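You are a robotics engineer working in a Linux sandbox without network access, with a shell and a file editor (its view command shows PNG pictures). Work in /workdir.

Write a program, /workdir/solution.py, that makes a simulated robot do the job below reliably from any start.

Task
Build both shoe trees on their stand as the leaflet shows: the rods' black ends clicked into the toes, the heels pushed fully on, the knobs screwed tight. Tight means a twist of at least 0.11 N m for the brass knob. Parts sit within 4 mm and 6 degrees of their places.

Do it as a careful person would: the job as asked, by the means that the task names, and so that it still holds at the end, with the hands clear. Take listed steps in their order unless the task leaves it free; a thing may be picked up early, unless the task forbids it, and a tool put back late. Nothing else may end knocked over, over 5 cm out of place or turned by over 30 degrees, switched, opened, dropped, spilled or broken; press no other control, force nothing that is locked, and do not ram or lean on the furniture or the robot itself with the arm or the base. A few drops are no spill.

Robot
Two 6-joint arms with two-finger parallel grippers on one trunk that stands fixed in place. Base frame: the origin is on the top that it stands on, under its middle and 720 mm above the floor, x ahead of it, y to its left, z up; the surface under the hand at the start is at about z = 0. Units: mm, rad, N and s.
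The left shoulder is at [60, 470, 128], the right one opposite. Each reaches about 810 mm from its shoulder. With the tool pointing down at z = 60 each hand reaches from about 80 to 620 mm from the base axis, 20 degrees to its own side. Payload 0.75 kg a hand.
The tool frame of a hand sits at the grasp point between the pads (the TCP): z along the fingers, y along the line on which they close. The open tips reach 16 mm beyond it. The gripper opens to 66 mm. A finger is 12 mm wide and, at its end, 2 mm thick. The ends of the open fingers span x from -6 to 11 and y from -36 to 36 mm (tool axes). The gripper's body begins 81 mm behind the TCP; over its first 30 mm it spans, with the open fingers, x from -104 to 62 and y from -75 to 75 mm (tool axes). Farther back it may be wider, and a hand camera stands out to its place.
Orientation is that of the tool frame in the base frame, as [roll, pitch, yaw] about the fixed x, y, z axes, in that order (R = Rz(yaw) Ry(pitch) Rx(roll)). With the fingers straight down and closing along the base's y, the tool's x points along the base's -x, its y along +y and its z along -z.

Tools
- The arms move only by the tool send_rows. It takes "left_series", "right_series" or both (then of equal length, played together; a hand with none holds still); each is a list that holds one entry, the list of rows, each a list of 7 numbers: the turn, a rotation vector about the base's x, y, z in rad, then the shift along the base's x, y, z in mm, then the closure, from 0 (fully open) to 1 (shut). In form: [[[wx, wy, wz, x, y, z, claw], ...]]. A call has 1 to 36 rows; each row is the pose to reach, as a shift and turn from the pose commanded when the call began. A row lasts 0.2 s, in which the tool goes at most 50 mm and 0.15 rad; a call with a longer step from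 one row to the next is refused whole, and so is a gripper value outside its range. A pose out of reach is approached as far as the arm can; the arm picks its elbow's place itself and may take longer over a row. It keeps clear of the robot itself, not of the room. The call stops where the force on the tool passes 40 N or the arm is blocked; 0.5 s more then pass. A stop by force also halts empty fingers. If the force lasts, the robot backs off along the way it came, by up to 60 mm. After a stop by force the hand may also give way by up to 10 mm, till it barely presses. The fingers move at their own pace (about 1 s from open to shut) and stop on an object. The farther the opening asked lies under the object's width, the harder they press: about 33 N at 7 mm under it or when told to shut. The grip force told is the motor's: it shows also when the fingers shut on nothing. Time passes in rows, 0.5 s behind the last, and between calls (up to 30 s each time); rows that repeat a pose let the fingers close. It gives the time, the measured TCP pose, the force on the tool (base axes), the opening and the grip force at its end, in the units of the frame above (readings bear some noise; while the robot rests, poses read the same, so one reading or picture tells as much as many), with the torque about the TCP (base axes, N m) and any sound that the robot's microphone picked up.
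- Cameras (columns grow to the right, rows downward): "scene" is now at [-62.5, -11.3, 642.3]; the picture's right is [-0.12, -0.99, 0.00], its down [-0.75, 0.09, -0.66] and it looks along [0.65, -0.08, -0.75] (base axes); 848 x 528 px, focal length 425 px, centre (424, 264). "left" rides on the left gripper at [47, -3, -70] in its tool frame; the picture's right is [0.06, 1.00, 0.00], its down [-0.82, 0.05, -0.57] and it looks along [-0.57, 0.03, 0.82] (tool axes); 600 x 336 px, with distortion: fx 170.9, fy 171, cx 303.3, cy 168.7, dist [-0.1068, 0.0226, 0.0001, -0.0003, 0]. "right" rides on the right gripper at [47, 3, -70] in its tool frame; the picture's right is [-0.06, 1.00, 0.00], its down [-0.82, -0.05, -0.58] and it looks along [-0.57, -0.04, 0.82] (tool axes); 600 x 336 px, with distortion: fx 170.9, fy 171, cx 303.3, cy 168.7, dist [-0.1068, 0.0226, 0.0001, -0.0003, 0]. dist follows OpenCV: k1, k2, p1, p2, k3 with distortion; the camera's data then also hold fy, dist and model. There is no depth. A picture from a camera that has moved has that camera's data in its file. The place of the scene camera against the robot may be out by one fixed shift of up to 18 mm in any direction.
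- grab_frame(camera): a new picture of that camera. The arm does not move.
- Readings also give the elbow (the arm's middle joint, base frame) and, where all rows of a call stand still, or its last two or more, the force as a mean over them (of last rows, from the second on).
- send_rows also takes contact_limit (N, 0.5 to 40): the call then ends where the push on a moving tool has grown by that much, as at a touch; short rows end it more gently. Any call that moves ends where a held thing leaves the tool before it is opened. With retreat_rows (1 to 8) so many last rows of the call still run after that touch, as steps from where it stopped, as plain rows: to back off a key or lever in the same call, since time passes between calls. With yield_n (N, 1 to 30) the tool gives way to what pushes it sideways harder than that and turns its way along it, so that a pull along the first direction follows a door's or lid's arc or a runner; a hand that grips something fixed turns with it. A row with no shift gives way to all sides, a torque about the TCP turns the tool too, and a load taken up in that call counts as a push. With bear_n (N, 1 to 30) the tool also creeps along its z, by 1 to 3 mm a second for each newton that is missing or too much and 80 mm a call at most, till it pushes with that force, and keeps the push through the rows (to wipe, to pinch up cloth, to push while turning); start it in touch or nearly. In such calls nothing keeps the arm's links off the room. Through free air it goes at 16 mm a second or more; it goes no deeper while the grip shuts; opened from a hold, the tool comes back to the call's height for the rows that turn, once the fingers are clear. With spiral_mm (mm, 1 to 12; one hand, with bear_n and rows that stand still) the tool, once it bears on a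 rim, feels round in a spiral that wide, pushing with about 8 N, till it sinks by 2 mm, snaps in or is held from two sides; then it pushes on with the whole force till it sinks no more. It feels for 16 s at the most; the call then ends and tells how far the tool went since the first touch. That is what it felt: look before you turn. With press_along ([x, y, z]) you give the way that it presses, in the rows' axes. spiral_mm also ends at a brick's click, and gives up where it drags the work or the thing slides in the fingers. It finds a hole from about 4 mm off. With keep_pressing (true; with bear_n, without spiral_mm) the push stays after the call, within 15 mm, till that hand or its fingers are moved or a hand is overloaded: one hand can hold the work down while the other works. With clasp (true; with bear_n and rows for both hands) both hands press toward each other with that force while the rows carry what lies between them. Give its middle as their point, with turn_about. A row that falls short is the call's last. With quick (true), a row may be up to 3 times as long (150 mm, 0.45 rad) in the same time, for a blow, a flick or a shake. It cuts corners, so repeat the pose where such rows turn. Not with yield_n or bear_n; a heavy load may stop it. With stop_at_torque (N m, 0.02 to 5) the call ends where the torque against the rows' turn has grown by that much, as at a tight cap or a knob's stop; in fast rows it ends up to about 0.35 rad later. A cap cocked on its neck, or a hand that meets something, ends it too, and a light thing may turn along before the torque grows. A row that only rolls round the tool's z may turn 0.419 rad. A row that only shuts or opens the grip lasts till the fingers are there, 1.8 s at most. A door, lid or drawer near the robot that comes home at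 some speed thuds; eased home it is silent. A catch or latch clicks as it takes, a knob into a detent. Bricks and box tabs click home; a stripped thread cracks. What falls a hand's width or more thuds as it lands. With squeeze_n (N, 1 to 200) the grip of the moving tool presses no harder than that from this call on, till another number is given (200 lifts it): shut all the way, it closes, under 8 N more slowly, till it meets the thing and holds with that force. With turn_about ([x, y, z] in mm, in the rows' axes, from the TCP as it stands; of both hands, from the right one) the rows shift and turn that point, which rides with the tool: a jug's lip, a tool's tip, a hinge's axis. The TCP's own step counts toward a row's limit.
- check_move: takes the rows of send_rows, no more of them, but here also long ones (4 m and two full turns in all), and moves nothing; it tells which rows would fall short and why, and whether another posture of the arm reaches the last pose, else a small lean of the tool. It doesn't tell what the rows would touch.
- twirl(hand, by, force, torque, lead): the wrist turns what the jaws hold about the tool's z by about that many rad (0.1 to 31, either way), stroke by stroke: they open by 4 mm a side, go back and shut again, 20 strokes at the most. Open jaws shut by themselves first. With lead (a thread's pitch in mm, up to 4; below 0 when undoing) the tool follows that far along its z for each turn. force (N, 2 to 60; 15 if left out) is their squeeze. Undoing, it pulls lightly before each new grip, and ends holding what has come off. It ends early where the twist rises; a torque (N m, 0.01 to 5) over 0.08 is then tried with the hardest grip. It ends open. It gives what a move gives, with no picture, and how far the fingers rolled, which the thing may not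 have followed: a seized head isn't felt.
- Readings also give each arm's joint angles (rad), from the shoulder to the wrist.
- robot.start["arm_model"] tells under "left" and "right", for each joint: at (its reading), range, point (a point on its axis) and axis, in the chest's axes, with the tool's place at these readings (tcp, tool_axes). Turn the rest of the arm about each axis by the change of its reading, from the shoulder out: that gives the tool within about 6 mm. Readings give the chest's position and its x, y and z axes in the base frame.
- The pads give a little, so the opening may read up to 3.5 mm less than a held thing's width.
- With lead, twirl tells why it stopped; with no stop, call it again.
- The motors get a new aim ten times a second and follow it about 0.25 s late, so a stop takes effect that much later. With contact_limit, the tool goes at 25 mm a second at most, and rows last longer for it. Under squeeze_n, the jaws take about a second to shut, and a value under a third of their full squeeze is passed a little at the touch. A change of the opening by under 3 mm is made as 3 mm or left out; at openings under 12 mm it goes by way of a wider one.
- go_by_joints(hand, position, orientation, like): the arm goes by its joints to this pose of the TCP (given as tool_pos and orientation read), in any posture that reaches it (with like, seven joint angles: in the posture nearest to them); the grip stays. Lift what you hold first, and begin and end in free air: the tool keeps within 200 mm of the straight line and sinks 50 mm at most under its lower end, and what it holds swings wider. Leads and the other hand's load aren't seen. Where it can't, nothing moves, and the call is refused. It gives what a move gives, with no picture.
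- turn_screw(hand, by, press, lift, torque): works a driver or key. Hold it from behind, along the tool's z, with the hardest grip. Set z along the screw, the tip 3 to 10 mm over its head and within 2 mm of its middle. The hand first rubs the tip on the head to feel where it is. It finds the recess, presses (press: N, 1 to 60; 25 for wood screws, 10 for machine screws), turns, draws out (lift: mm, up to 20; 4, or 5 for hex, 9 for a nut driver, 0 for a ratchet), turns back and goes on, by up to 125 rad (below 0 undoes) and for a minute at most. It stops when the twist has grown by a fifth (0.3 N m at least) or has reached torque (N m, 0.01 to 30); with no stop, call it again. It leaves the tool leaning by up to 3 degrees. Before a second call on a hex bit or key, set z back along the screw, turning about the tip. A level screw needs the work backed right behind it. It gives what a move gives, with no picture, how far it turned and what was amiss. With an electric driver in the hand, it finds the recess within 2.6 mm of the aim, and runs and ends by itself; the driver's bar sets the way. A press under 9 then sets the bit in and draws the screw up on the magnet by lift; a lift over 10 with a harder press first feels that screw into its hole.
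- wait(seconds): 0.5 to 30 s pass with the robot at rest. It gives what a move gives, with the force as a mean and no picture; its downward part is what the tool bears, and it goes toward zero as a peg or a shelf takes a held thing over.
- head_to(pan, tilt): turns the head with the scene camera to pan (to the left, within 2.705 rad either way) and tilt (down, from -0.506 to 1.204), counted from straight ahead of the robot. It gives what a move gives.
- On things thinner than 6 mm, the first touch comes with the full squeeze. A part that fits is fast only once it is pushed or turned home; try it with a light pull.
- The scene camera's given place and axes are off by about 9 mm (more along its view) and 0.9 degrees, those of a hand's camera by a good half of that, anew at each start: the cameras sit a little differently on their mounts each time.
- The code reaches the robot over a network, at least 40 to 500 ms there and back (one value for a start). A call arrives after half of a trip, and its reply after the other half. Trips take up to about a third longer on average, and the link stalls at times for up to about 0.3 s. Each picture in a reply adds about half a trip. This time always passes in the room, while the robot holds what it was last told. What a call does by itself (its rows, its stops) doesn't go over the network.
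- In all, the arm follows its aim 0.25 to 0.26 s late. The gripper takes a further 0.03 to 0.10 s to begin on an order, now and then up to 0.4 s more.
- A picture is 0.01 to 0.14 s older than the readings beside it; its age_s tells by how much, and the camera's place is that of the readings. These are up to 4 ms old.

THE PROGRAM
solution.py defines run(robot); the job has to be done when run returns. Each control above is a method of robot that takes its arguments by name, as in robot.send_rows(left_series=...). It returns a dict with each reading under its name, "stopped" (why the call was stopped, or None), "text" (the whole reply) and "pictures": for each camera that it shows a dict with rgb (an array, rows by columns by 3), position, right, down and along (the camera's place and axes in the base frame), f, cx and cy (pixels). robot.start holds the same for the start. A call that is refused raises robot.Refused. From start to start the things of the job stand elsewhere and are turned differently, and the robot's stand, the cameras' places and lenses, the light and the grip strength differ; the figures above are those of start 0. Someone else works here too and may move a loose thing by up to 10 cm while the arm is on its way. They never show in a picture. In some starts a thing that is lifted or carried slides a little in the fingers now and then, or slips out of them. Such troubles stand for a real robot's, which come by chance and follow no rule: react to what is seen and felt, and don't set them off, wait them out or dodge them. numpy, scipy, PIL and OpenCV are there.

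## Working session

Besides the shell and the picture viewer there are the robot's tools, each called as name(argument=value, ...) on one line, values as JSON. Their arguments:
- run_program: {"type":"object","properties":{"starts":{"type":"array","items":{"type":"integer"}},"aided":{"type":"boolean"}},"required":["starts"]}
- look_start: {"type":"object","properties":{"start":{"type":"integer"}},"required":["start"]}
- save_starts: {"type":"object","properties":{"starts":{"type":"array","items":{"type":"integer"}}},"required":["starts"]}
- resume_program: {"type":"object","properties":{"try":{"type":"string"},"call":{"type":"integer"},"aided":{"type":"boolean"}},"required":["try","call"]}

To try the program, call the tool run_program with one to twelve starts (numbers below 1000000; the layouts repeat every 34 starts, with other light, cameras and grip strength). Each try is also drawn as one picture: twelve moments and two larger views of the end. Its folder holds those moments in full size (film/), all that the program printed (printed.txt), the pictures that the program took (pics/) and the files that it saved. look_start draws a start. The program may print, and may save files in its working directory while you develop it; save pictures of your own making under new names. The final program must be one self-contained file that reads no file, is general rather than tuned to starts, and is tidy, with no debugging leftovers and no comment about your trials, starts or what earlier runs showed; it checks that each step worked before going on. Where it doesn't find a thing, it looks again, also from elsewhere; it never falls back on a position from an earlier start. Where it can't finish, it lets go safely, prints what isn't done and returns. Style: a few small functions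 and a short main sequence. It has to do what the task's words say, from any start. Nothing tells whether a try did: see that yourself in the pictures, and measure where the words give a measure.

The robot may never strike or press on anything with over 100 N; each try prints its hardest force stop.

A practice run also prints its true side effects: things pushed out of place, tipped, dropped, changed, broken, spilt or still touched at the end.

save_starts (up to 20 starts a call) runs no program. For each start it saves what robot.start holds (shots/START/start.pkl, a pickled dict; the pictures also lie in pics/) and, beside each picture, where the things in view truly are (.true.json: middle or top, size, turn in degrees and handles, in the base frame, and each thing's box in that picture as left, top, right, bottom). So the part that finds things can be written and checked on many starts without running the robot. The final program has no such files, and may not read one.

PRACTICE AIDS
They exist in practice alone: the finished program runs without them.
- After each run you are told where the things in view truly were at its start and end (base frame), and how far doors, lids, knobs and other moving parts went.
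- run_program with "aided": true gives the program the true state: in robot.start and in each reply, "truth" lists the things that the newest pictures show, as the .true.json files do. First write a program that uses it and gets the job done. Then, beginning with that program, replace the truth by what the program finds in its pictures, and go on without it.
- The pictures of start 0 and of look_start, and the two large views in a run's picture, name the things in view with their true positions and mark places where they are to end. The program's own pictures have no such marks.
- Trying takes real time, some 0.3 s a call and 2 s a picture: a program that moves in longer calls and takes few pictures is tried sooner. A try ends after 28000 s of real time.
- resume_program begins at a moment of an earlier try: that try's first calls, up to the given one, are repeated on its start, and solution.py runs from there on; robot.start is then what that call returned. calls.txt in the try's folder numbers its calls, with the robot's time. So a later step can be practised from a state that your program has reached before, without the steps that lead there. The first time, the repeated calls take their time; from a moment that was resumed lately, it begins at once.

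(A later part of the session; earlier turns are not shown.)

View /workdir/v/b.png

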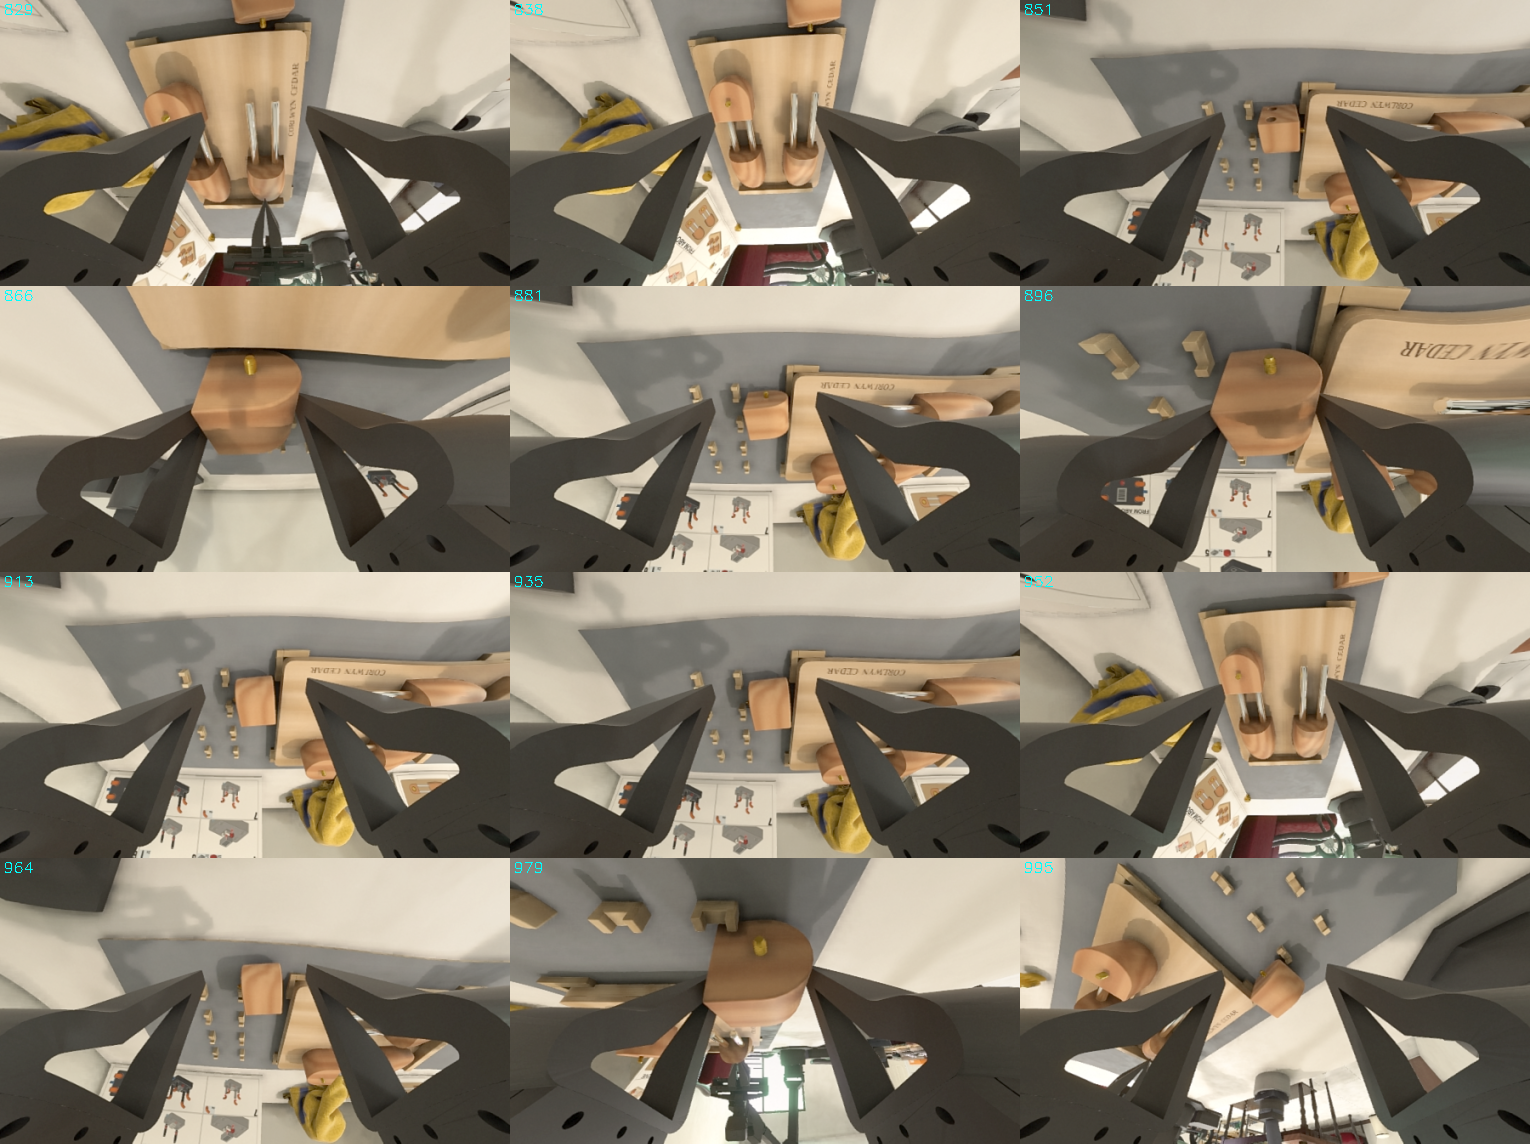

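View /workdir/v/a.png

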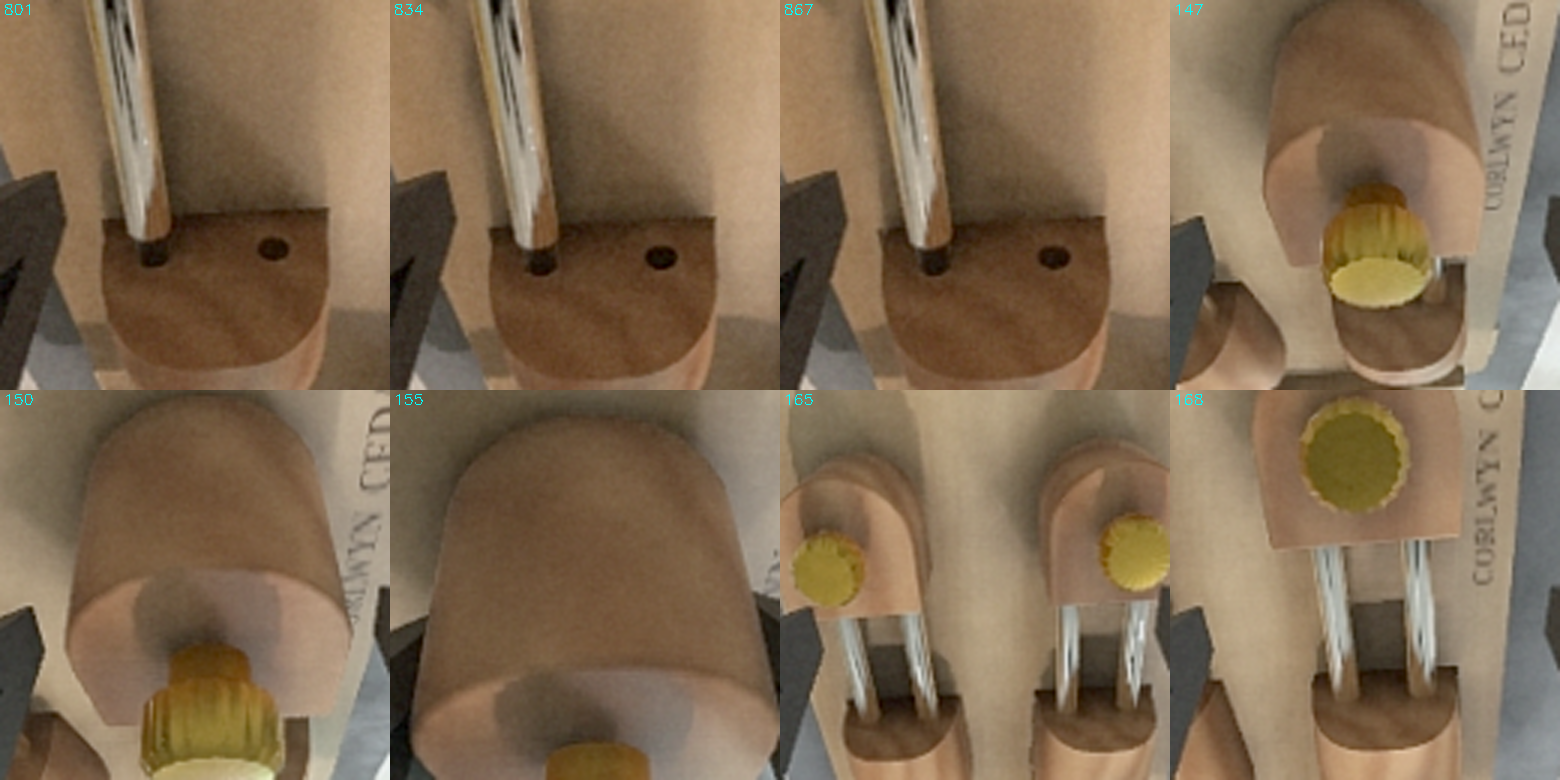

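```bash
cd /workdir; wc -l src/*.py; cat src/h_steps.py
```

```text
   90 src/a_geom.py
  231 src/b_models.py
  151 src/c_view.py
  102 src/d_chain.py
  260 src/e_arm.py
  191 src/f_find.py
  297 src/g_bench.py
  480 src/h_steps.py
 1802 total


# ---------------------------------------------------------------- the steps

HEEL_PLACE = TOE_BACK - TOE_TO_HEEL
KNOB_GRIP_HEIGHT = STAND_TOP + HEEL_HEIGHT + 22
STROKE = 320  # degrees
SNUG, TIGHT = 0.1, 0.22  # N m; the felt twist holds some 0.03 of the wrist's own friction


def seat_toe(bench, x):
    """Slides a toe into its recess, nose first."""
    place = shift(x, TOE_BACK, RECESS_FLOOR)
    bench.locate(bench.left)
    arm, T = bench.find([bench.left], Toe, (x, 110, 0))
    hold = bench.take(arm, Toe, T, bench.choose(arm, Toe, T, Toe.grips, [place])[0])
    nose_down = place @ about((0, 110, 0), turn(x=-7))
    hold.carry(shift(0, -9, 36) @ nose_down, 64)
    hold.follow()
    for z in 18, 10:
        arm.move(hold.tool(shift(0, -9, z) @ nose_down), 8)
    hold.follow()
    way = shift(0, -9, 2) @ nose_down, shift(0, 2, 2) @ nose_down, shift(0, 2, 0.5) @ place
    arm.glide(map(hold.tool, way))
    arm.push(np.array([0, 0, -3]))
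    note('toe at', hold.where)  # dev
    hold.feel()
    if hold.where[2, 3] > RECESS_FLOOR + 3.5:
        raise Failed('the toe did not sink into its recess')
    hold.release()
    bench.view(arm, spot_of(Toe, place), 170, -90)
    fit = fit_part(bench.masked(arm.look()), SeatedToe, place, spread((2, 2)))
    note('TOE', fit)  # dev
    truth('toe', fit.pose)  # dev
    if fit.share < 0.55 or norm(step_between(place, fit.pose)[:3]) > 4 or lean(fit.pose) > 5:
        raise Failed('the toe does not lie in its recess')
    bench.placed[Toe, x] = place


def see_bore(bench, x, side):
    """Looks at a seated toe. Gives the pose of a bore, rolled toward the hand, and whether a rod is in it."""
    arm = bench.right
    arm.open()
    arm.travel(arm.viewing((x, TOE_BACK, 47), 130, hand(90, 15), 0.05), 100)
    picture = arm.look()
    for (part, *_), T in bench.placed.items():
        if part is Rod:
            picture.cover(part, T, 1)
    cov = spread(((2, 2, 0.2), (0.2, 0.2, 1)))
    fits = [fit_part(picture, SeatedToe, shift(x, TOE_BACK + y, RECESS_FLOOR), cov) for y in (-3, 1)]
    toe = max(fits, key=lambda fit: fit.count)
    if toe.share < 0.5:
        raise Failed('the toe is not seen in its recess')
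    place = toe.pose @ shift(side, 0, TOE_BORE_HEIGHT) @ turn(y=-25)
    cov = spread(((0.7, 0.1, 0.5), (2, 0.1, 2)))
    fits = [fit_pose(picture, Rod.steel_edges, about(place[:3, 3], turn(x=droop)) @ place, cov) for droop in (0, 4)]
    note('ROD', *fits)  # dev
    return place, max(fit.share for fit in fits) > 0.45


def peck(hold, place, aside):
    """Aims a rod's tip at the bore by sight and feels whether it goes in."""
    arm = hold.arm
    for y in -58, -48:
        arm.move(hold.tool(shift(y=y) @ place), 8)
    picture = arm.look()
    hold.follow_tip(picture, (0, -3, 3, -6, 6))
    mouth = fit_pose(picture, lambda eye: bore(np.zeros(3), 3.6, -1, eye), place, spread(((2, 0.1, 2), 0.01)))
    note('mouth', mouth)  # dev
    truth('rod', hold.where, picture)  # dev
    place = shift(*aside) @ (mouth.pose if mouth.share > 0.7 else place)
    for y in -36, -26:
        arm.move(hold.tool(shift(y=y) @ place), 8)
    note('tip at', apply(inv(place) @ hold.where, (0, 20, 0)))  # dev
    for y, least in (-15, -17.5), (-9, -12.5), (0, -4.5):
        arm.glide([hold.tool(shift(y=y) @ place)], 4)
        note('TIP', np.array(aside), apply(inv(place) @ hold.where, (0, 20, 0)), _ST['last']['right_force'])  # dev
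        if (inv(place) @ hold.where)[1, 3] < least:
            arm.glide([hold.tool(shift(y=-36) @ place)], 8)
            return False
    return True


def insert_rod(bench, place):
    """Puts a rod's black end into a bore, trying round the aim that worked last."""
    arm, T = bench.find([bench.right], Rod, (place[0, 3], -200, 0))
    hold = bench.take(arm, Rod, T, bench.choose(arm, Rod, T, Rod.grips, [T])[0])
    arm.snapped = False
    around = 1.5 * np.array([(0, 0, 0), (1, 0, 0), (-1, 0, 0), (0, 0, 1), (0, 0, -1),
                             (0, 0, 0), (1, 0, 1), (-1, 0, -1), (1, 0, -1), (-1, 0, 1)])
    for asides in np.split(bench.knack + around, 2):
        hold.carry(shift(0, -62, 18) @ place, 55)
        hold.follow_tip(arm.look(), range(-15, 16, 3))
        for aside in asides:
            if peck(hold, place, aside):
                bench.knack = 0.7 * aside + 0.3 * bench.knack
                arm.push(place[:3, 1] * 7)
                return hold.release()
    raise Failed('the rod did not go into the toe')


def click_home(arm, place):
    """Pushes ever harder with the shut fingers on the drooping end of a rod that is in its bore, till it clicks."""
    touch = shift(2.5, 0, -10.5) @ place @ shift(y=-96) @ hand(90, 19) @ shift(3, 0, -16)
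    arm.move(arm.over(arm.pose, 100))
    arm.set_gap(0)
    arm.travel(shift(0, -24, 20) @ touch, 100)
    for y in -20, -9:
        arm.move(shift(y=y) @ touch, 8)
    arm.glide([shift(y=2) @ touch], 4)
    for force in 8, 12, 15, 18, 21, 24, 26:
        slid_off = step_between(touch, arm.pose)[1] > 9
        if not (arm.snapped or slid_off):
            note('before', force, step_between(touch, arm.pose)[:3], _ST['last']['right_force'])  # dev
            arm.push(place[:3, 1] * force)
    arm.relax()
    arm.glide([shift(y=-12) @ touch])
    if not arm.snapped:
        raise Failed('the rod did not click into the toe')


def fit_rod(bench, x, side):
    bench.press(x)
    place, filled = see_bore(bench, x, side)
    if not filled:
        insert_rod(bench, place)
        place, filled = see_bore(bench, x, side)
    if not filled:
        raise Failed('the rod did not stay in the toe')
    if not bench.right.snapped:
        click_home(bench.right, place)
    bench.placed[Rod, x, side] = place


def see_heel(bench, T):
    """Looks at a tree from behind for its heel, which is near a pose. Gives the picture and the heel's pose."""
    arm = bench.right
    arm.open()
    arm.travel(arm.viewing(apply(T, (0, 50, 15)), 180, hand(90, 0), 0.2))
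    picture = arm.look()
    cov = spread(((3, 3, 0.2), (0.2, 0.2, 4)))
    fit = max((fit_part(picture, Heel, shift(y=y) @ T, cov) for y in (0, 5, -5)), key=lambda fit: fit.count)
    if fit.share < 0.45:
        raise Failed('the heel is not seen on the stand')
    return picture, fit.pose


def fit_rodded_toe(picture, x, heel):
    """Fits a toe with its rods, in a picture that also shows a heel."""
    free = picture.free.copy()
    picture.cover(Heel, heel)
    fit = fit_part(picture, RoddedToe, shift(x, TOE_BACK - 1, RECESS_FLOOR), spread(((1.5, 1.5, 0.2), (0.2, 0.2, 1))))
    picture.free = free
    return fit


def slide_on(hold, place):
    """Slides a heel along the stand onto the rods until it goes no farther. Tells whether it did."""
    for dx in 0, -1, 1, -2, 2, -0.5, 0.5, -3, 3, -1.5, 1.5:
        hold.arm.glide([hold.tool(place @ shift(dx, y)) for y in (-37, -30, -24, -17)], 4)
        note('HEEL', dx, inv(place) @ hold.where, _ST['last']['right_force'])  # dev
        if (inv(place) @ hold.where)[1, 3] > -20.5:
            hold.arm.glide([hold.tool(place @ shift(y=y)) for y in (-8, 2)], 4)
            for force in 6, 10, 14, 18:
                before = hold.where
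                hold.arm.push(place[:3, 1] * force)
                note('HEEL push', force, inv(place) @ hold.where, _ST['last']['right_force'])  # dev
                if force > 6 and (inv(place) @ hold.where)[1, 3] > -4 and hold.where[1, 3] - before[1, 3] < 0.7:
                    return True
    hold.arm.glide([hold.tool(place @ shift(y=-39))], 4)
    return False


def take_heel(bench, T):
    """Takes a heel that stands on the stand by its sides, low down."""
    bench.loose = []
    hold = bench.take(bench.right, Heel, T, shift(0, 10, 12) @ hand(90, 25) @ shift(-3, 0, -16))
    hold.origin = None
    return hold


def fetch_heel(bench, x):
    """Stands a heel behind a tree's rods and gives its pose. A fallen one may have to be swung round first."""
    behind, expected = shift(x, -118, STAND_TOP), []
    for _ in range(4):
        arm, T = bench.find([bench.right], Heel, spot_of(Heel, behind), *expected)
        if outside(T[:3, 3], [(x - 8, -128, 28), (x + 8, -75, 37)]) < 0 and norm(step_between(T, behind)[3:]) < 0.2:
            return T
        swung = [about(spot_of(Heel, T), turn(z=yaw)) @ T for yaw in (90, -90, 50, -50) if lean(T) > 45]
        grip, place = bench.choose(arm, Heel, T, Heel.grips, [behind, *swung])
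        bench.take(arm, Heel, T, grip).put_down(place, 72)
        if place is behind:
            return behind
        expected = [place]
    raise Failed('the heel could not be stood up')


def mount_heel(bench, x):
    bench.press(x)
    picture, T = see_heel(bench, fetch_heel(bench, x))
    place = fit_rodded_toe(picture, x, T).pose @ shift(0, -TOE_TO_HEEL, STAND_TOP - RECESS_FLOOR + 0.3)
    hold = take_heel(bench, T)
    if not slide_on(hold, place):
        raise Failed('the heel did not go onto the rods')
    hold.release()
    picture, T = see_heel(bench, place)
    truth('heel', T, picture)  # dev
    if (inv(place) @ T)[1, 3] < -4:
        raise Failed('the heel is not fully on')
    bench.placed[Heel, x] = T


def knob_rests(T, tilt, bearing):
    """The ways to put a knob down. On its side it should lie across the arm, and otherwise than now."""
    if tilt != 90:
        return [turn(z=yaw) @ turn(x=tilt) for yaw in range(0, 360, 30)]
    across = [turn(z=bearing + yaw + half) @ turn(x=90) for yaw in (0, 30, -30, 60, -60) for half in (0, 180)]
    return [rest @ turn(z=spin) for rest in across if rest[:3, 2] @ T[:3, 2] < 0.7 for spin in range(0, 360, 60)]


def plan_knob(bench, arm, T):
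    """The grip and the place for a knob's next move: upright to where both arms reach, or else nearer to upright."""
    if lean(T) < 20:
        spots, tilts = apply(inv(bench.stand), [(165, y, 0) for y in (0, 55, -55)]), [0]
    else:
        side = np.sign(arm.chain.shoulder[1])
        spots = np.array([(x, side * y, 0) for x, y in ((-20, 330), (20, 290), (-70, 290))])
        tilts = (0, 90) if lean(T) < 135 else (90, 180)
    others = [spot_of(Knob, other) for other in bench.sighted + [other for _, other in bench.loose]]
    others = [other for other in others if norm(other - spot_of(Knob, T)) > 20]
    spots = [spot for spot in spots if all(norm((other - spot)[:2]) > 50 for other in others)]
    for tilt in tilts:
        places = [resting(Knob, rest, spot) for spot in spots for rest in knob_rests(T, tilt, arm.bearing(spot))]
        with suppress(Failed):
            return bench.choose(arm, Knob, T, Knob.grips, places)
    raise Failed('there is no room to take the knob')


def fetch_knob(bench):
    """Hands a knob over by way of the table, standing it up first if need be. Gives the right hand's hold."""
    expected = []
    for _ in range(6):
        arm, T = bench.find(list(bench.arms), Knob, (-180, 0, 0), *expected)
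        truth('knob', T)  # dev
        ready = arm is bench.right and lean(T) < 10
        if ready and any(bench.room(arm, T @ grip, Knob.opening) > 3 for grip in Knob.screwing_grips):
            return bench.take(arm, Knob, T, bench.choose(arm, Knob, T, Knob.screwing_grips, [T])[0])
        grip, place = plan_knob(bench, arm, T)
        bench.take(arm, Knob, T, grip).put_down(place, 95 if lean(T) < 20 else 50)
        expected = [place]
    raise Failed('the knob could not be stood up')


def wound_back(arm, point):
    """The hand upright at a point, with its wrist turned back as far as it goes."""
    return shift(*point) @ hand(arm.bearing(point) + 160)


def see_under(hold, heel, cov):
    """Fits a heel over which the hand holds a knob."""
    picture = hold.arm.look()
    picture.cover(Knob, hold.where)
    return picture, fit_part(picture, Heel, heel, cov)


def see_stud(hold, heel):
    """Gives a heel's pose as its stud shows it."""
    picture, fit = see_under(hold, heel, spread(((2, 2, 0.2), (0.2, 0.2, 2))))
    if fit.share < 0.45:
        raise Failed('the heel is not seen on the stand')
    stud = fit_pose(picture, lambda eye: outline(Heel.stud, eye, YELLOW, 0.7), fit.pose, spread(((1, 1, 0.1), 0.01)))
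    note('stud', stud)  # dev
    truth('heel', stud.pose)  # dev
    return stud.pose if stud.share > 0.6 else fit.pose


def has_caught(hold, heel):
    """Lifts a knob and draws it back a little. Tells whether the heel comes along."""
    arm = hold.arm
    heel, low = see_under(hold, heel, spread(((2, 2, 0.2), (0.2, 0.2, 3))))[1].pose, arm.pose
    arm.glide([shift(0, y, 4.5) @ low for y in (0, -5)], 3)
    picture, stayed = see_under(hold, heel, spread((0.4, 0.5)))
    came = fit_part(picture, Heel, shift(*step_between(low, arm.pose)[:3]) @ heel, spread((0.4, 1)))
    note('PULL', step_between(low, arm.pose)[:3], stayed, came)  # dev
    truth('heel', heel)  # dev
    return came.count > stayed.count


def start_knob(bench, x):
    """Sets a knob on its stud and gives it the first turn."""
    bench.clear()
    bench.locate(bench.right)
    hold = fetch_knob(bench)
    arm, heel = hold.arm, bench.placed[Heel, x]
    for aside in (0, 0), (0, 0), (2, 0), (-2, 0), (0, 2), (0, -2):
        def above(height):
            return wound_back(arm, apply(heel, (*aside, STUD_TOP + height))) @ shift(*-hold.pose[:3, 3] - (1.4, 0, 0))

        arm.travel(above(28), 130)
        arm.fix_aim()
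        arm.move(above(24), 8)
        hold.feel()
        heel = see_stud(hold, heel)
        for height in 14, 6:
            arm.move(above(height), 8)
        arm.glide([above(-4)], 4)
        note('KNOB', aside, inv(heel) @ hold.where, _ST['last']['right_force'], arm.gap)  # dev
        truth('knob', hold.where, arm.look())  # dev
        arm.roll(STROKE)
        note('KNOB rolled', inv(heel) @ hold.where, _ST['last']['right_force'], _ST['last']['right_torque'], arm.gap)  # dev
        hold.feel()
        low = arm.pose
        if has_caught(hold, heel):
            arm.glide([shift(0, 1, 1) @ low, low], 3)
            bench.placed[Knob, x] = heel @ shift(z=HEEL_HEIGHT + 3)
            return hold.release()
    raise Failed('the knob did not catch its thread')


def see_tree(bench, x):
    """Looks at a tree with its heel on. Gives the picture, the toe's fit and the heel's pose."""
    bench.locate(bench.right)
    picture, heel = see_heel(bench, bench.placed[Heel, x])
    bench.placed[Heel, x] = heel
    return picture, fit_rodded_toe(picture, x, heel), heel


def true_up(bench, x, within=2):
    """Brings a tree in line with its recess and its heel fully on, unless they are within so many mm of that."""
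    place = shift(x, HEEL_PLACE, STAND_TOP)
    for within in within, 2, 2.5, 3.3:
        _, toe, heel = see_tree(bench, x)
        aside, short = abs(heel[0, 3] - x), -TOE_TO_HEEL - (inv(toe.pose) @ heel)[1, 3]
        toe_aside = spot_of(Toe, toe.pose)[0] - x
        in_recess = toe.share > 0.5 and abs(toe_aside) < 2.6
        note('TREE', toe, heel, aside, short, toe_aside)  # dev
        truth('heel', heel)  # dev
        if in_recess and max(aside, short, abs(heading(heel)) / 2) < within:
            return
        hold = take_heel(bench, heel)
        swings = [0] if in_recess else [0, 6 * np.sign(toe_aside), 0]
        back = shift(y=heel[1, 3] - HEEL_PLACE) @ place
        hold.arm.glide([hold.tool(back), *(hold.tool(shift(y=3) @ place @ turn(z=swing)) for swing in swings)], 3)
        note('TRUED', hold.where, _ST['last']['right_force'])  # dev
        bench.placed[Heel, x] = place
        hold.release()
        if not in_recess:
            bench.press(x)
            bench.clear()
    raise Failed('the tree does not stay in its recess with its heel fully on')


def come_down(arm, goal):
    """Brings the open fingers down round a knob."""
    arm.set_gap(Knob.opening)
    arm.travel(shift(z=34) @ goal, 130)
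    arm.fix_aim()
    for z in 24, 8:
        arm.move(shift(z=z) @ goal, 8)


def grip_knob(arm, goal):
    arm.move(goal, 8)
    arm.settle(goal, 0.8)
    arm.relax()
    arm.set_gap(0)
    if abs(arm.gap + 1.5 - Knob.width) > 4:
        arm.set_gap(Knob.opening)
        raise Failed('the knob is not on its stud')
    arm.push(np.array([0, 0, -4]), firm=False)


def let_go(arm):
    arm.set_gap(40)
    arm.move(shift(z=35) @ arm.pose)


def run_down(arm, goal):
    """Turns a knob stroke by stroke till it is snug."""
    come_down(arm, shift(z=4) @ goal)
    for strokes in range(12):
        grip_knob(arm, shift(z=max(0, 4 - 0.7 * strokes)) @ goal)
        start = arm.joints[5]  # dev
        stopped = arm.roll(STROKE, 5, stop_at_torque=SNUG)['stopped']
        note('STROKE', strokes * STROKE + np.degrees(arm.joints[5] - start), step_between(goal, arm.pose)[:3], _ST['last']['right_force'], str(_ST['last']['right_torque']), arm.gap)  # dev
        if stopped:
            return let_go(arm)
        arm.set_gap(40)
        arm.roll(-STROKE)
    raise Failed('the knob does not come down')


def nip_up(arm, goal):
    """Takes a knob with the middle of the pads and turns it on by small steps. Tells whether it is felt to be tight."""
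    goal = goal @ shift(x=-2)
    come_down(arm, goal)
    grip_knob(arm, goal)
    twists = [0]
    while len(twists) < 20 and twists[-1] < TIGHT:
        arm.roll(2)
        twists.append(arm.twist_felt())
    note('NIP', str(np.round(twists, 2).tolist()), arm.gap, step_between(goal, arm.pose)[:3])  # dev
    let_go(arm)
    return twists[-1] >= TIGHT or np.mean(twists[-4:]) > TIGHT - 0.05


def tighten_knob(bench, x):
    """Screws a knob tight, while the left hand keeps the toe in its recess."""
    true_up(bench, x, 3)
    bench.press(x)
    goal = wound_back(bench.right, np.array([x, HEEL_PLACE - 2.5, KNOB_GRIP_HEIGHT]))
    for _ in range(8):
        run_down(bench.right, goal)
        if nip_up(bench.right, goal):
            break
    else:
        raise Failed('the knob does not come tight')
    bench.clear()
    true_up(bench, x, 0)
    picture, _, heel = see_tree(bench, x)
    fit = fit_part(picture, Knob, heel @ shift(z=HEEL_HEIGHT + 2), spread(((0.3, 0.3, 2), 0.2)))
    note('SEAT', fit, (inv(heel) @ fit.pose)[2, 3] - HEEL_HEIGHT)  # dev
    truth('knob', fit.pose)  # dev
    if fit.share < 0.4 or (inv(heel) @ fit.pose)[2, 3] > HEEL_HEIGHT + 3:
        raise Failed('the knob is not down on its heel')


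# ---------------------------------------------------------------- the job

def calibrate_arms(bench):
    for arm, side in (bench.left, 1), (bench.right, -1):
        bench.clear()
        if not (calibrate(arm, side) or calibrate(arm, side)):
            raise Failed(f'the {arm.name} arm could not be calibrated')
    bench.clear()


def steps():
    """What is to be done, in the leaflet's order, each with its function and that one's arguments."""
    trees = dict(zip(TREES, ('far', 'near')))
    yield 'getting to know the stand', calibrate_arms
    for x, tree in trees.items():
        yield f'seating the {tree} toe', seat_toe, x
    for x, tree in trees.items():
        for side, which in zip(BORES, ('first', 'second')):
            yield f'clicking the {which} rod into the {tree} toe', fit_rod, x, side
    for x, tree in trees.items():
        yield f'pushing the {tree} heel on', mount_heel, x
    for x, tree in trees.items():
        yield f'starting the {tree} knob', start_knob, x
        yield f'tightening the {tree} knob', tighten_knob, x
    for x, tree in trees.items():
        yield f'checking the {tree} tree', true_up, x


def persist(bench, step, *args):
    """Does a step; after a mishap it clears the hands and begins the step again."""
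    for tries_left in range(6, -1, -1):
        try:
            return step(bench, *args)
        except (*MISHAPS, bench.robot.Refused) as reason:
            note('MISHAP', str(reason))  # dev
            if not tries_left:
                raise
            bench.clear()


def run(robot):
    todo, bench = list(steps()), None
    try:
        bench = Bench(robot)
        while todo:
            persist(bench, *todo[0][1:])
            todo.pop(0)
            checkpoint(bench, str(len(todo)))  # dev
        print('Both shoe trees are built.')
    except (*MISHAPS, robot.Refused) as reason:
        print(f'Gave up: {reason}. Not done:', ', '.join(name for name, *_ in todo))
    if bench is not None:
        bench.clear()
```

```bash
cd /workdir; cat src/g_bench.py
```

```text
# ---------------------------------------------------------------- the bench

class Bench:
    """The two arms, calibrated to the stand, and what is known of the parts."""

    def __init__(self, robot):
        self.robot, self.stand, self.placed, self.loose = robot, find_stand(robot), {}, []
        self.arms = self.left, self.right = Arm(robot, 'left', self.stand), Arm(robot, 'right', self.stand)
        self.left.other, self.right.other = self.right, self.left
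        self.pressed, self.back, self.misses = None, LEAFLETS, 0
        self.sighted, self.hemmed_in, self.failed_grips = [], [], []
        self.knack = np.array([0.7, 0, -0.5])

    def park(self, arm):
        x, y, _ = arm.chain.shoulder
        goal = inv(self.stand) @ shift(x + 200, 0.6 * y, 290) @ hand(-np.sign(y) * 40)
        if norm(step_between(arm.pose, goal)[:3]) > 25:
            arm.travel(goal)

    def masked(self, picture, spared=None):
        for (part, *_), T in self.placed.items():
            if part is not spared:
                picture.cover(part, T)
        return picture

    def anchor(self, moved):
        """Keeps the frame on the stand, which has moved so."""
        moved = shift(*moved[:2, 3]) @ turn(z=heading(moved))
        self.stand = self.stand @ moved
        for arm in self.arms:
            arm.calibration.foot_as_told = inv(moved) @ arm.calibration.foot_as_told

    def locate(self, arm):
        """Looks where the stand is now, since its board slides easily."""
        side = np.sign(arm.chain.shoulder[1])
        for _ in range(3):
            if self.view(arm, np.array([0, side * 70, STAND_TOP]), 230, -side * 90, 0.3):
                fit = fit_pose(self.masked(arm.look()), stand_edges, np.eye(4), spread(((6, 6, 0.2), (0.05, 0.05, 1))))
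                if fit.share > 0.55:
                    return self.anchor(fit.pose)
            self.park(arm)
            self.anchor(inv(self.stand) @ find_stand(self.robot))
        raise Failed('the stand was lost from view')

    def clearance(self, arm, tool, gap):
        """How far a hand keeps from the room, the robot and the parts. Its tips may come near the ground."""
        own = hand_points(gap)
        points = apply(tool, own)
        gaps = [self.back + 0.45 * points[:, 2] - points[:, 0],
                (points[:, 2] - ground(points)) * np.where(own[:, 2] > 0, 30, 1),
                *(outside(points, box) for box in (FENCE, *CRADLES)),
                *(outside(apply(inv(arm.other.pose), points), box) - 20 for box in HAND),
                outside(apply(self.stand, points), [(-60, -50, 0), (65, 50, 90)])]
        things = [(part, T) for (part, *_), T in self.placed.items()] + self.loose
        return np.min(gaps + [beyond(apply(inv(T), points), part.body) for part, T in things])

    def view(self, arm, spot, distance, facing=None, above=0.1, pitches=(0, -20, 20, -40), unlike=None):
        """Brings a hand's camera to bear on a spot, from whichever side it can, or from another than `unlike`."""
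        yaws = [] if facing is None else [facing, facing + 180]
        yaws += list(arm.bearing(spot) + np.roll([0, 45, -45, 90, -90, 135, -135], -self.misses))
        for farther, pitch, yaw in product((1, 1.2), pitches, yaws):
            goal = arm.viewing(spot, farther * distance, hand(yaw, pitch), above)
            sight = unit(spot - apply(goal, arm.calibration.mount_as_told[:3, 3]))
            if ((unlike is None or sight @ unit(spot - unlike.pose[:3, 3]) < 0.85)
                    and norm(arm.outward(goal[:3, 3])) > 170 and arm.reaches(goal)
                    and self.clearance(arm, goal, 66) > 10 and arm.allows(arm.route(goal))):
                arm.open()
                arm.travel(goal)
                return True
        return False

    def overviews(self, arms):
        """Pictures of the table: from the head, then from the hands."""
        for arm in arms * 2:
            picture = grab(self.robot, 'scene')
            stand = fit_stand(picture)
            picture.pose = inv(self.stand if stand is None else stand) @ picture.pose
            yield self.masked(picture)
            for x, y in (-130, 200), (50, 200), (50, 420), (-130, 420), (-130, 0), (30, 0):
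                if self.view(self.use(arm, arms), np.array([x, np.sign(arm.chain.shoulder[1]) * y, 0]), 330):
                    yield self.masked(arm.look())
            self.park(arm)

    def use(self, arm, arms):
        """Gets the other arm out of the way of this one."""
        for other in arms:
            if other is not arm and other.pose[2, 3] < 280:
                self.park(other)
        return arm

    def close_up(self, arm, part, rough, unlike=None):
        """Gives a close picture of a part that was sighted and its rough pose in it, following it if it has moved."""
        for _ in range(3):
            spot = spot_of(part, rough)
            how = {Rod: (175, heading(rough), 0.5), Knob: (150, None, 0.1, (27, 15, 0, -20))}.get(part, (190,))
            if not self.view(arm, spot, *how, unlike=unlike):
                break
            picture = self.masked(arm.look())
            near = nearest_first(part, sightings(picture, part), spot)
            if not near or norm(spot_of(part, near[0]) - spot) > 140:
                break
            rough = near[0]
            if norm(spot_of(part, rough) - spot) < 25:
                return picture, rough
        raise Failed(f'the {part.name} is not seen from near')

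    def examine(self, arm, part, rough):
        """Looks closely at a part that was sighted and gives its pose."""
        picture, rough = self.close_up(arm, part, rough)
        if part is Knob:
            other, again = self.close_up(arm, part, rough, picture)
            T = recognise_knob([picture, other], [spot_of(part, rough), spot_of(part, again)])
        else:
            T = recognise(picture, part, rough)
        if T is None:
            raise Failed(f'this is no {part.name}')
        picture.cover(part, T, 6)
        self.loose = neighbours(picture, spot_of(part, T))
        return T

    def candidates(self, arms, part, toward, expected):
        yield from expected
        for picture in self.overviews(arms):
            self.sighted = nearest_first(part, sightings(picture, part), toward)[:4]
            yield from sorted(self.sighted,
                              key=lambda T: sum(norm(spot_of(part, T) - spot) < 25 for spot in self.hemmed_in))

    def find(self, arms, part, toward, *expected):
        """Looks for a loose part, the nearest to a point first. Gives the arm that is at it, and its pose."""
        self.loose = []
        for rough in self.candidates(arms, part, toward, expected):
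            arm = min(arms, key=lambda arm: norm(arm.outward(spot_of(part, rough) - (0, 50, 0))))
            with suppress(Failed):
                return arm, self.examine(self.use(arm, arms), part, rough)
            self.misses += 1
        raise Failed(f'no {part.name} was found')

    def room(self, arm, goal, gap):
        """The clearance of a hand that comes in to a pose, fingers first."""
        way = goal, goal @ shift(z=-55)
        upright = goal[2, 2] < -0.6 and abs(goal[2, 1]) < 0.45
        untried = all(norm(step_between(goal, other) * [1, 1, 1, 60, 60, 60]) > 8 for other in self.failed_grips)
        if upright and untried and all(map(arm.reaches, way)):
            return min(self.clearance(arm, G, gap) for G in way)
        return -np.inf

    def choose(self, arm, part, T, grips, places):
        """The first of the places, with the first of the grips, for which the hand has room at both ends."""
        self.back = max(self.back, apply(T, part.body)[:, 0].max() + 2)
        rooms = [self.room(arm, T @ grip, part.opening) for grip in grips]
        for needed in 8, 3, -3:
            fitting = [grip for grip, room in zip(grips, rooms) if room > needed]
            for place in places:
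                for grip in list(fitting):
                    if self.room(arm, place @ grip, part.opening) > needed:
                        nearer = shift(*-6 * unit(arm.outward(T[:3, 3])), -4) @ T @ grip
                        if arm.allows([*arm.route(T @ grip @ shift(z=-55)), nearer]):
                            return grip, place
                        fitting = [other for other in fitting if other is not grip]
        self.hemmed_in.append(spot_of(part, T))
        raise Failed(f'there is no room to take the {part.name}')

    def take(self, arm, part, T, grip):
        """Takes hold of a part, watching that it stays where it was."""
        self.failed_grips.append(T @ grip)
        arm.set_gap(part.opening)
        arm.travel(T @ grip @ shift(z=-55))
        for back in 24, 10:
            fit = fit_part(self.masked(arm.look(), part), part, T, spread(((3, 3, 0.3), (0.3, 0.3, 2))))
            if fit.share < 0.3 or norm(step_between(T, fit.pose)[:3]) > 7:
                raise Failed(f'the {part.name} is no longer where it was')
            if part in (Heel, Knob):
                T = shift(*step_between(T, fit.pose)[:2]) @ T
            arm.move(T @ grip @ shift(z=-back), 10)
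        arm.move(T @ grip, 10)
        arm.settle(T @ grip, 1.2)
        arm.set_gap(0)
        if abs(arm.gap + 1.5 - part.width) > 4:
            arm.set_gap(part.opening)
            raise Failed(f'the {part.name} was missed')
        self.failed_grips.pop()
        arm.hold = Hold(arm, part, T)
        return arm.hold

    def press(self, x):
        """Presses a toe into its recess with the left fingertips, which also keeps the board from sliding."""
        arm = self.left
        if self.pressed != x:
            self.clear()
            self.locate(self.right)
            goal = shift(x, TOE_BACK + 80, RECESS_FLOOR + 31) @ hand(-90, 45) @ shift(-8, 0, -16)
            arm.set_gap(0)
            arm.travel(shift(0, 6, 22) @ goal, 110)
            arm.move(shift(0, 2, 8) @ goal, 8)
            self.pressed = x
            arm.glide([shift(0, -1, -3) @ goal])
            arm.press(np.array([0, -5, -17]))

    def let_up(self):
        if self.pressed is not None:
            self.pressed = None
            self.left.relax()
            self.left.move(shift(0, 10, 55) @ self.left.pose)

    def clear(self):
        """Puts back what the hands hold and takes them away."""
        for arm in self.right, self.left:
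            for attempt in range(3):
                with suppress(*MISHAPS, self.robot.Refused):
                    hold = arm.hold
                    if arm.holds and hold.origin is not None and attempt == 0:
                        hold.put_down(hold.origin, 75)
                    elif hold:
                        hold.release()
                    if arm is self.left:
                        self.let_up()
                    self.park(arm)
                    break


class Hold:
    """A part in a hand. `pose` is the part's pose in the tool's frame."""

    def __init__(self, arm, part, T):
        self.arm, self.part = arm, part
        held = inv(arm.pose) @ T
        across = np.abs(held[1, :2]).argmax()
        squared = np.cross(held[:3, across], (0, np.sign(held[1, across]), 0))
        if part in (Rod, Heel):
            held = about(spot_of(part, held), twist(np.r_[0, 0, 0, squared])) @ held
        self.pose = shift(y=-apply(held, part.body.min(0) / 2 + part.body.max(0) / 2)[1]) @ held
        self.origin = self.where
        self.seen = None if part in (Rod, Knob) else self.see(self.pose).pose

    @property
    def where(self):
        return self.arm.pose @ self.pose

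    def tool(self, T):
        """Where the hand has to be for the part to be at a pose."""
        return T @ inv(self.pose)

    def see(self, *guesses):
        """Fits the part in the fingers, from the first guess that proves good or else from the best."""
        picture, fits = self.arm.look(), []
        for guess in guesses:
            fits.append(fit_part(picture, self.part, guess, spread(((3, 0.5, 3), (0.7, 4, 0.7))), picture.tool))
            if fits[-1].share > 0.6:
                break
        return max(fits, key=lambda fit: fit.share)

    def feel(self):
        if not self.arm.holds:
            raise Failed(f'the {self.part.name} slipped out of the fingers')

    def follow(self):
        """Follows a slip in the fingers."""
        self.feel()
        slips = product((0, 12), (0, 15, -15, 30, -30))
        fit = self.see(*(about((3, 0, 8), turn(y=pivot)) @ shift(z=slide) @ self.seen for slide, pivot in slips))
        if np.abs(apply(fit.pose, self.part.body) - apply(self.seen, self.part.body)).max() > 3:
            self.pose, self.seen = fit.pose @ inv(self.seen) @ self.pose, fit.pose

    def follow_tip(self, picture, pivots):
        """Finds how far a rod has pivoted between the fingers, from where its tip is seen."""
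        self.feel()
        pinch = apply(inv(self.pose), (3, 0, 8)) * (0, 1, 0)
        guesses = [self.pose @ about(pinch, turn(x=pivot)) for pivot in pivots]
        cov = spread((0.3, (0.1, 2, 0.7)))
        fits = [fit_pose(picture, Rod.tip_edges, guess, cov, pinch, picture.tool) for guess in guesses]
        fit = max(fits, key=lambda fit: fit.count)
        note('tip', fit, apply(inv(self.pose) @ fit.pose, (0, 20, 0)) - (0, 20, 0))  # dev
        if fit.share > 0.5:
            self.pose = fit.pose

    def carry(self, T, level):
        """Takes the part to a pose, with its underside passing at a level."""
        below = self.arm.pose[2, 3] - apply(self.where, self.part.body)[:, 2].min()
        self.arm.travel(self.tool(T), level + below)

    def put_down(self, T, level):
        self.carry(shift(z=35) @ T, level)
        if self.seen is not None:
            self.follow()
        self.arm.move(self.tool(shift(z=10) @ T), 10)
        self.arm.glide([self.tool(shift(z=-1) @ T)])
        self.arm.push(np.array([0, 0, -2]))
        note('put down', self.where)  # dev
        self.release()

    def release(self):
        self.arm.relax()
        self.arm.set_gap(min(self.part.opening, 2 * self.part.width))
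        self.arm.hold = None
        self.arm.move(self.arm.pose @ shift(z=-50))
```

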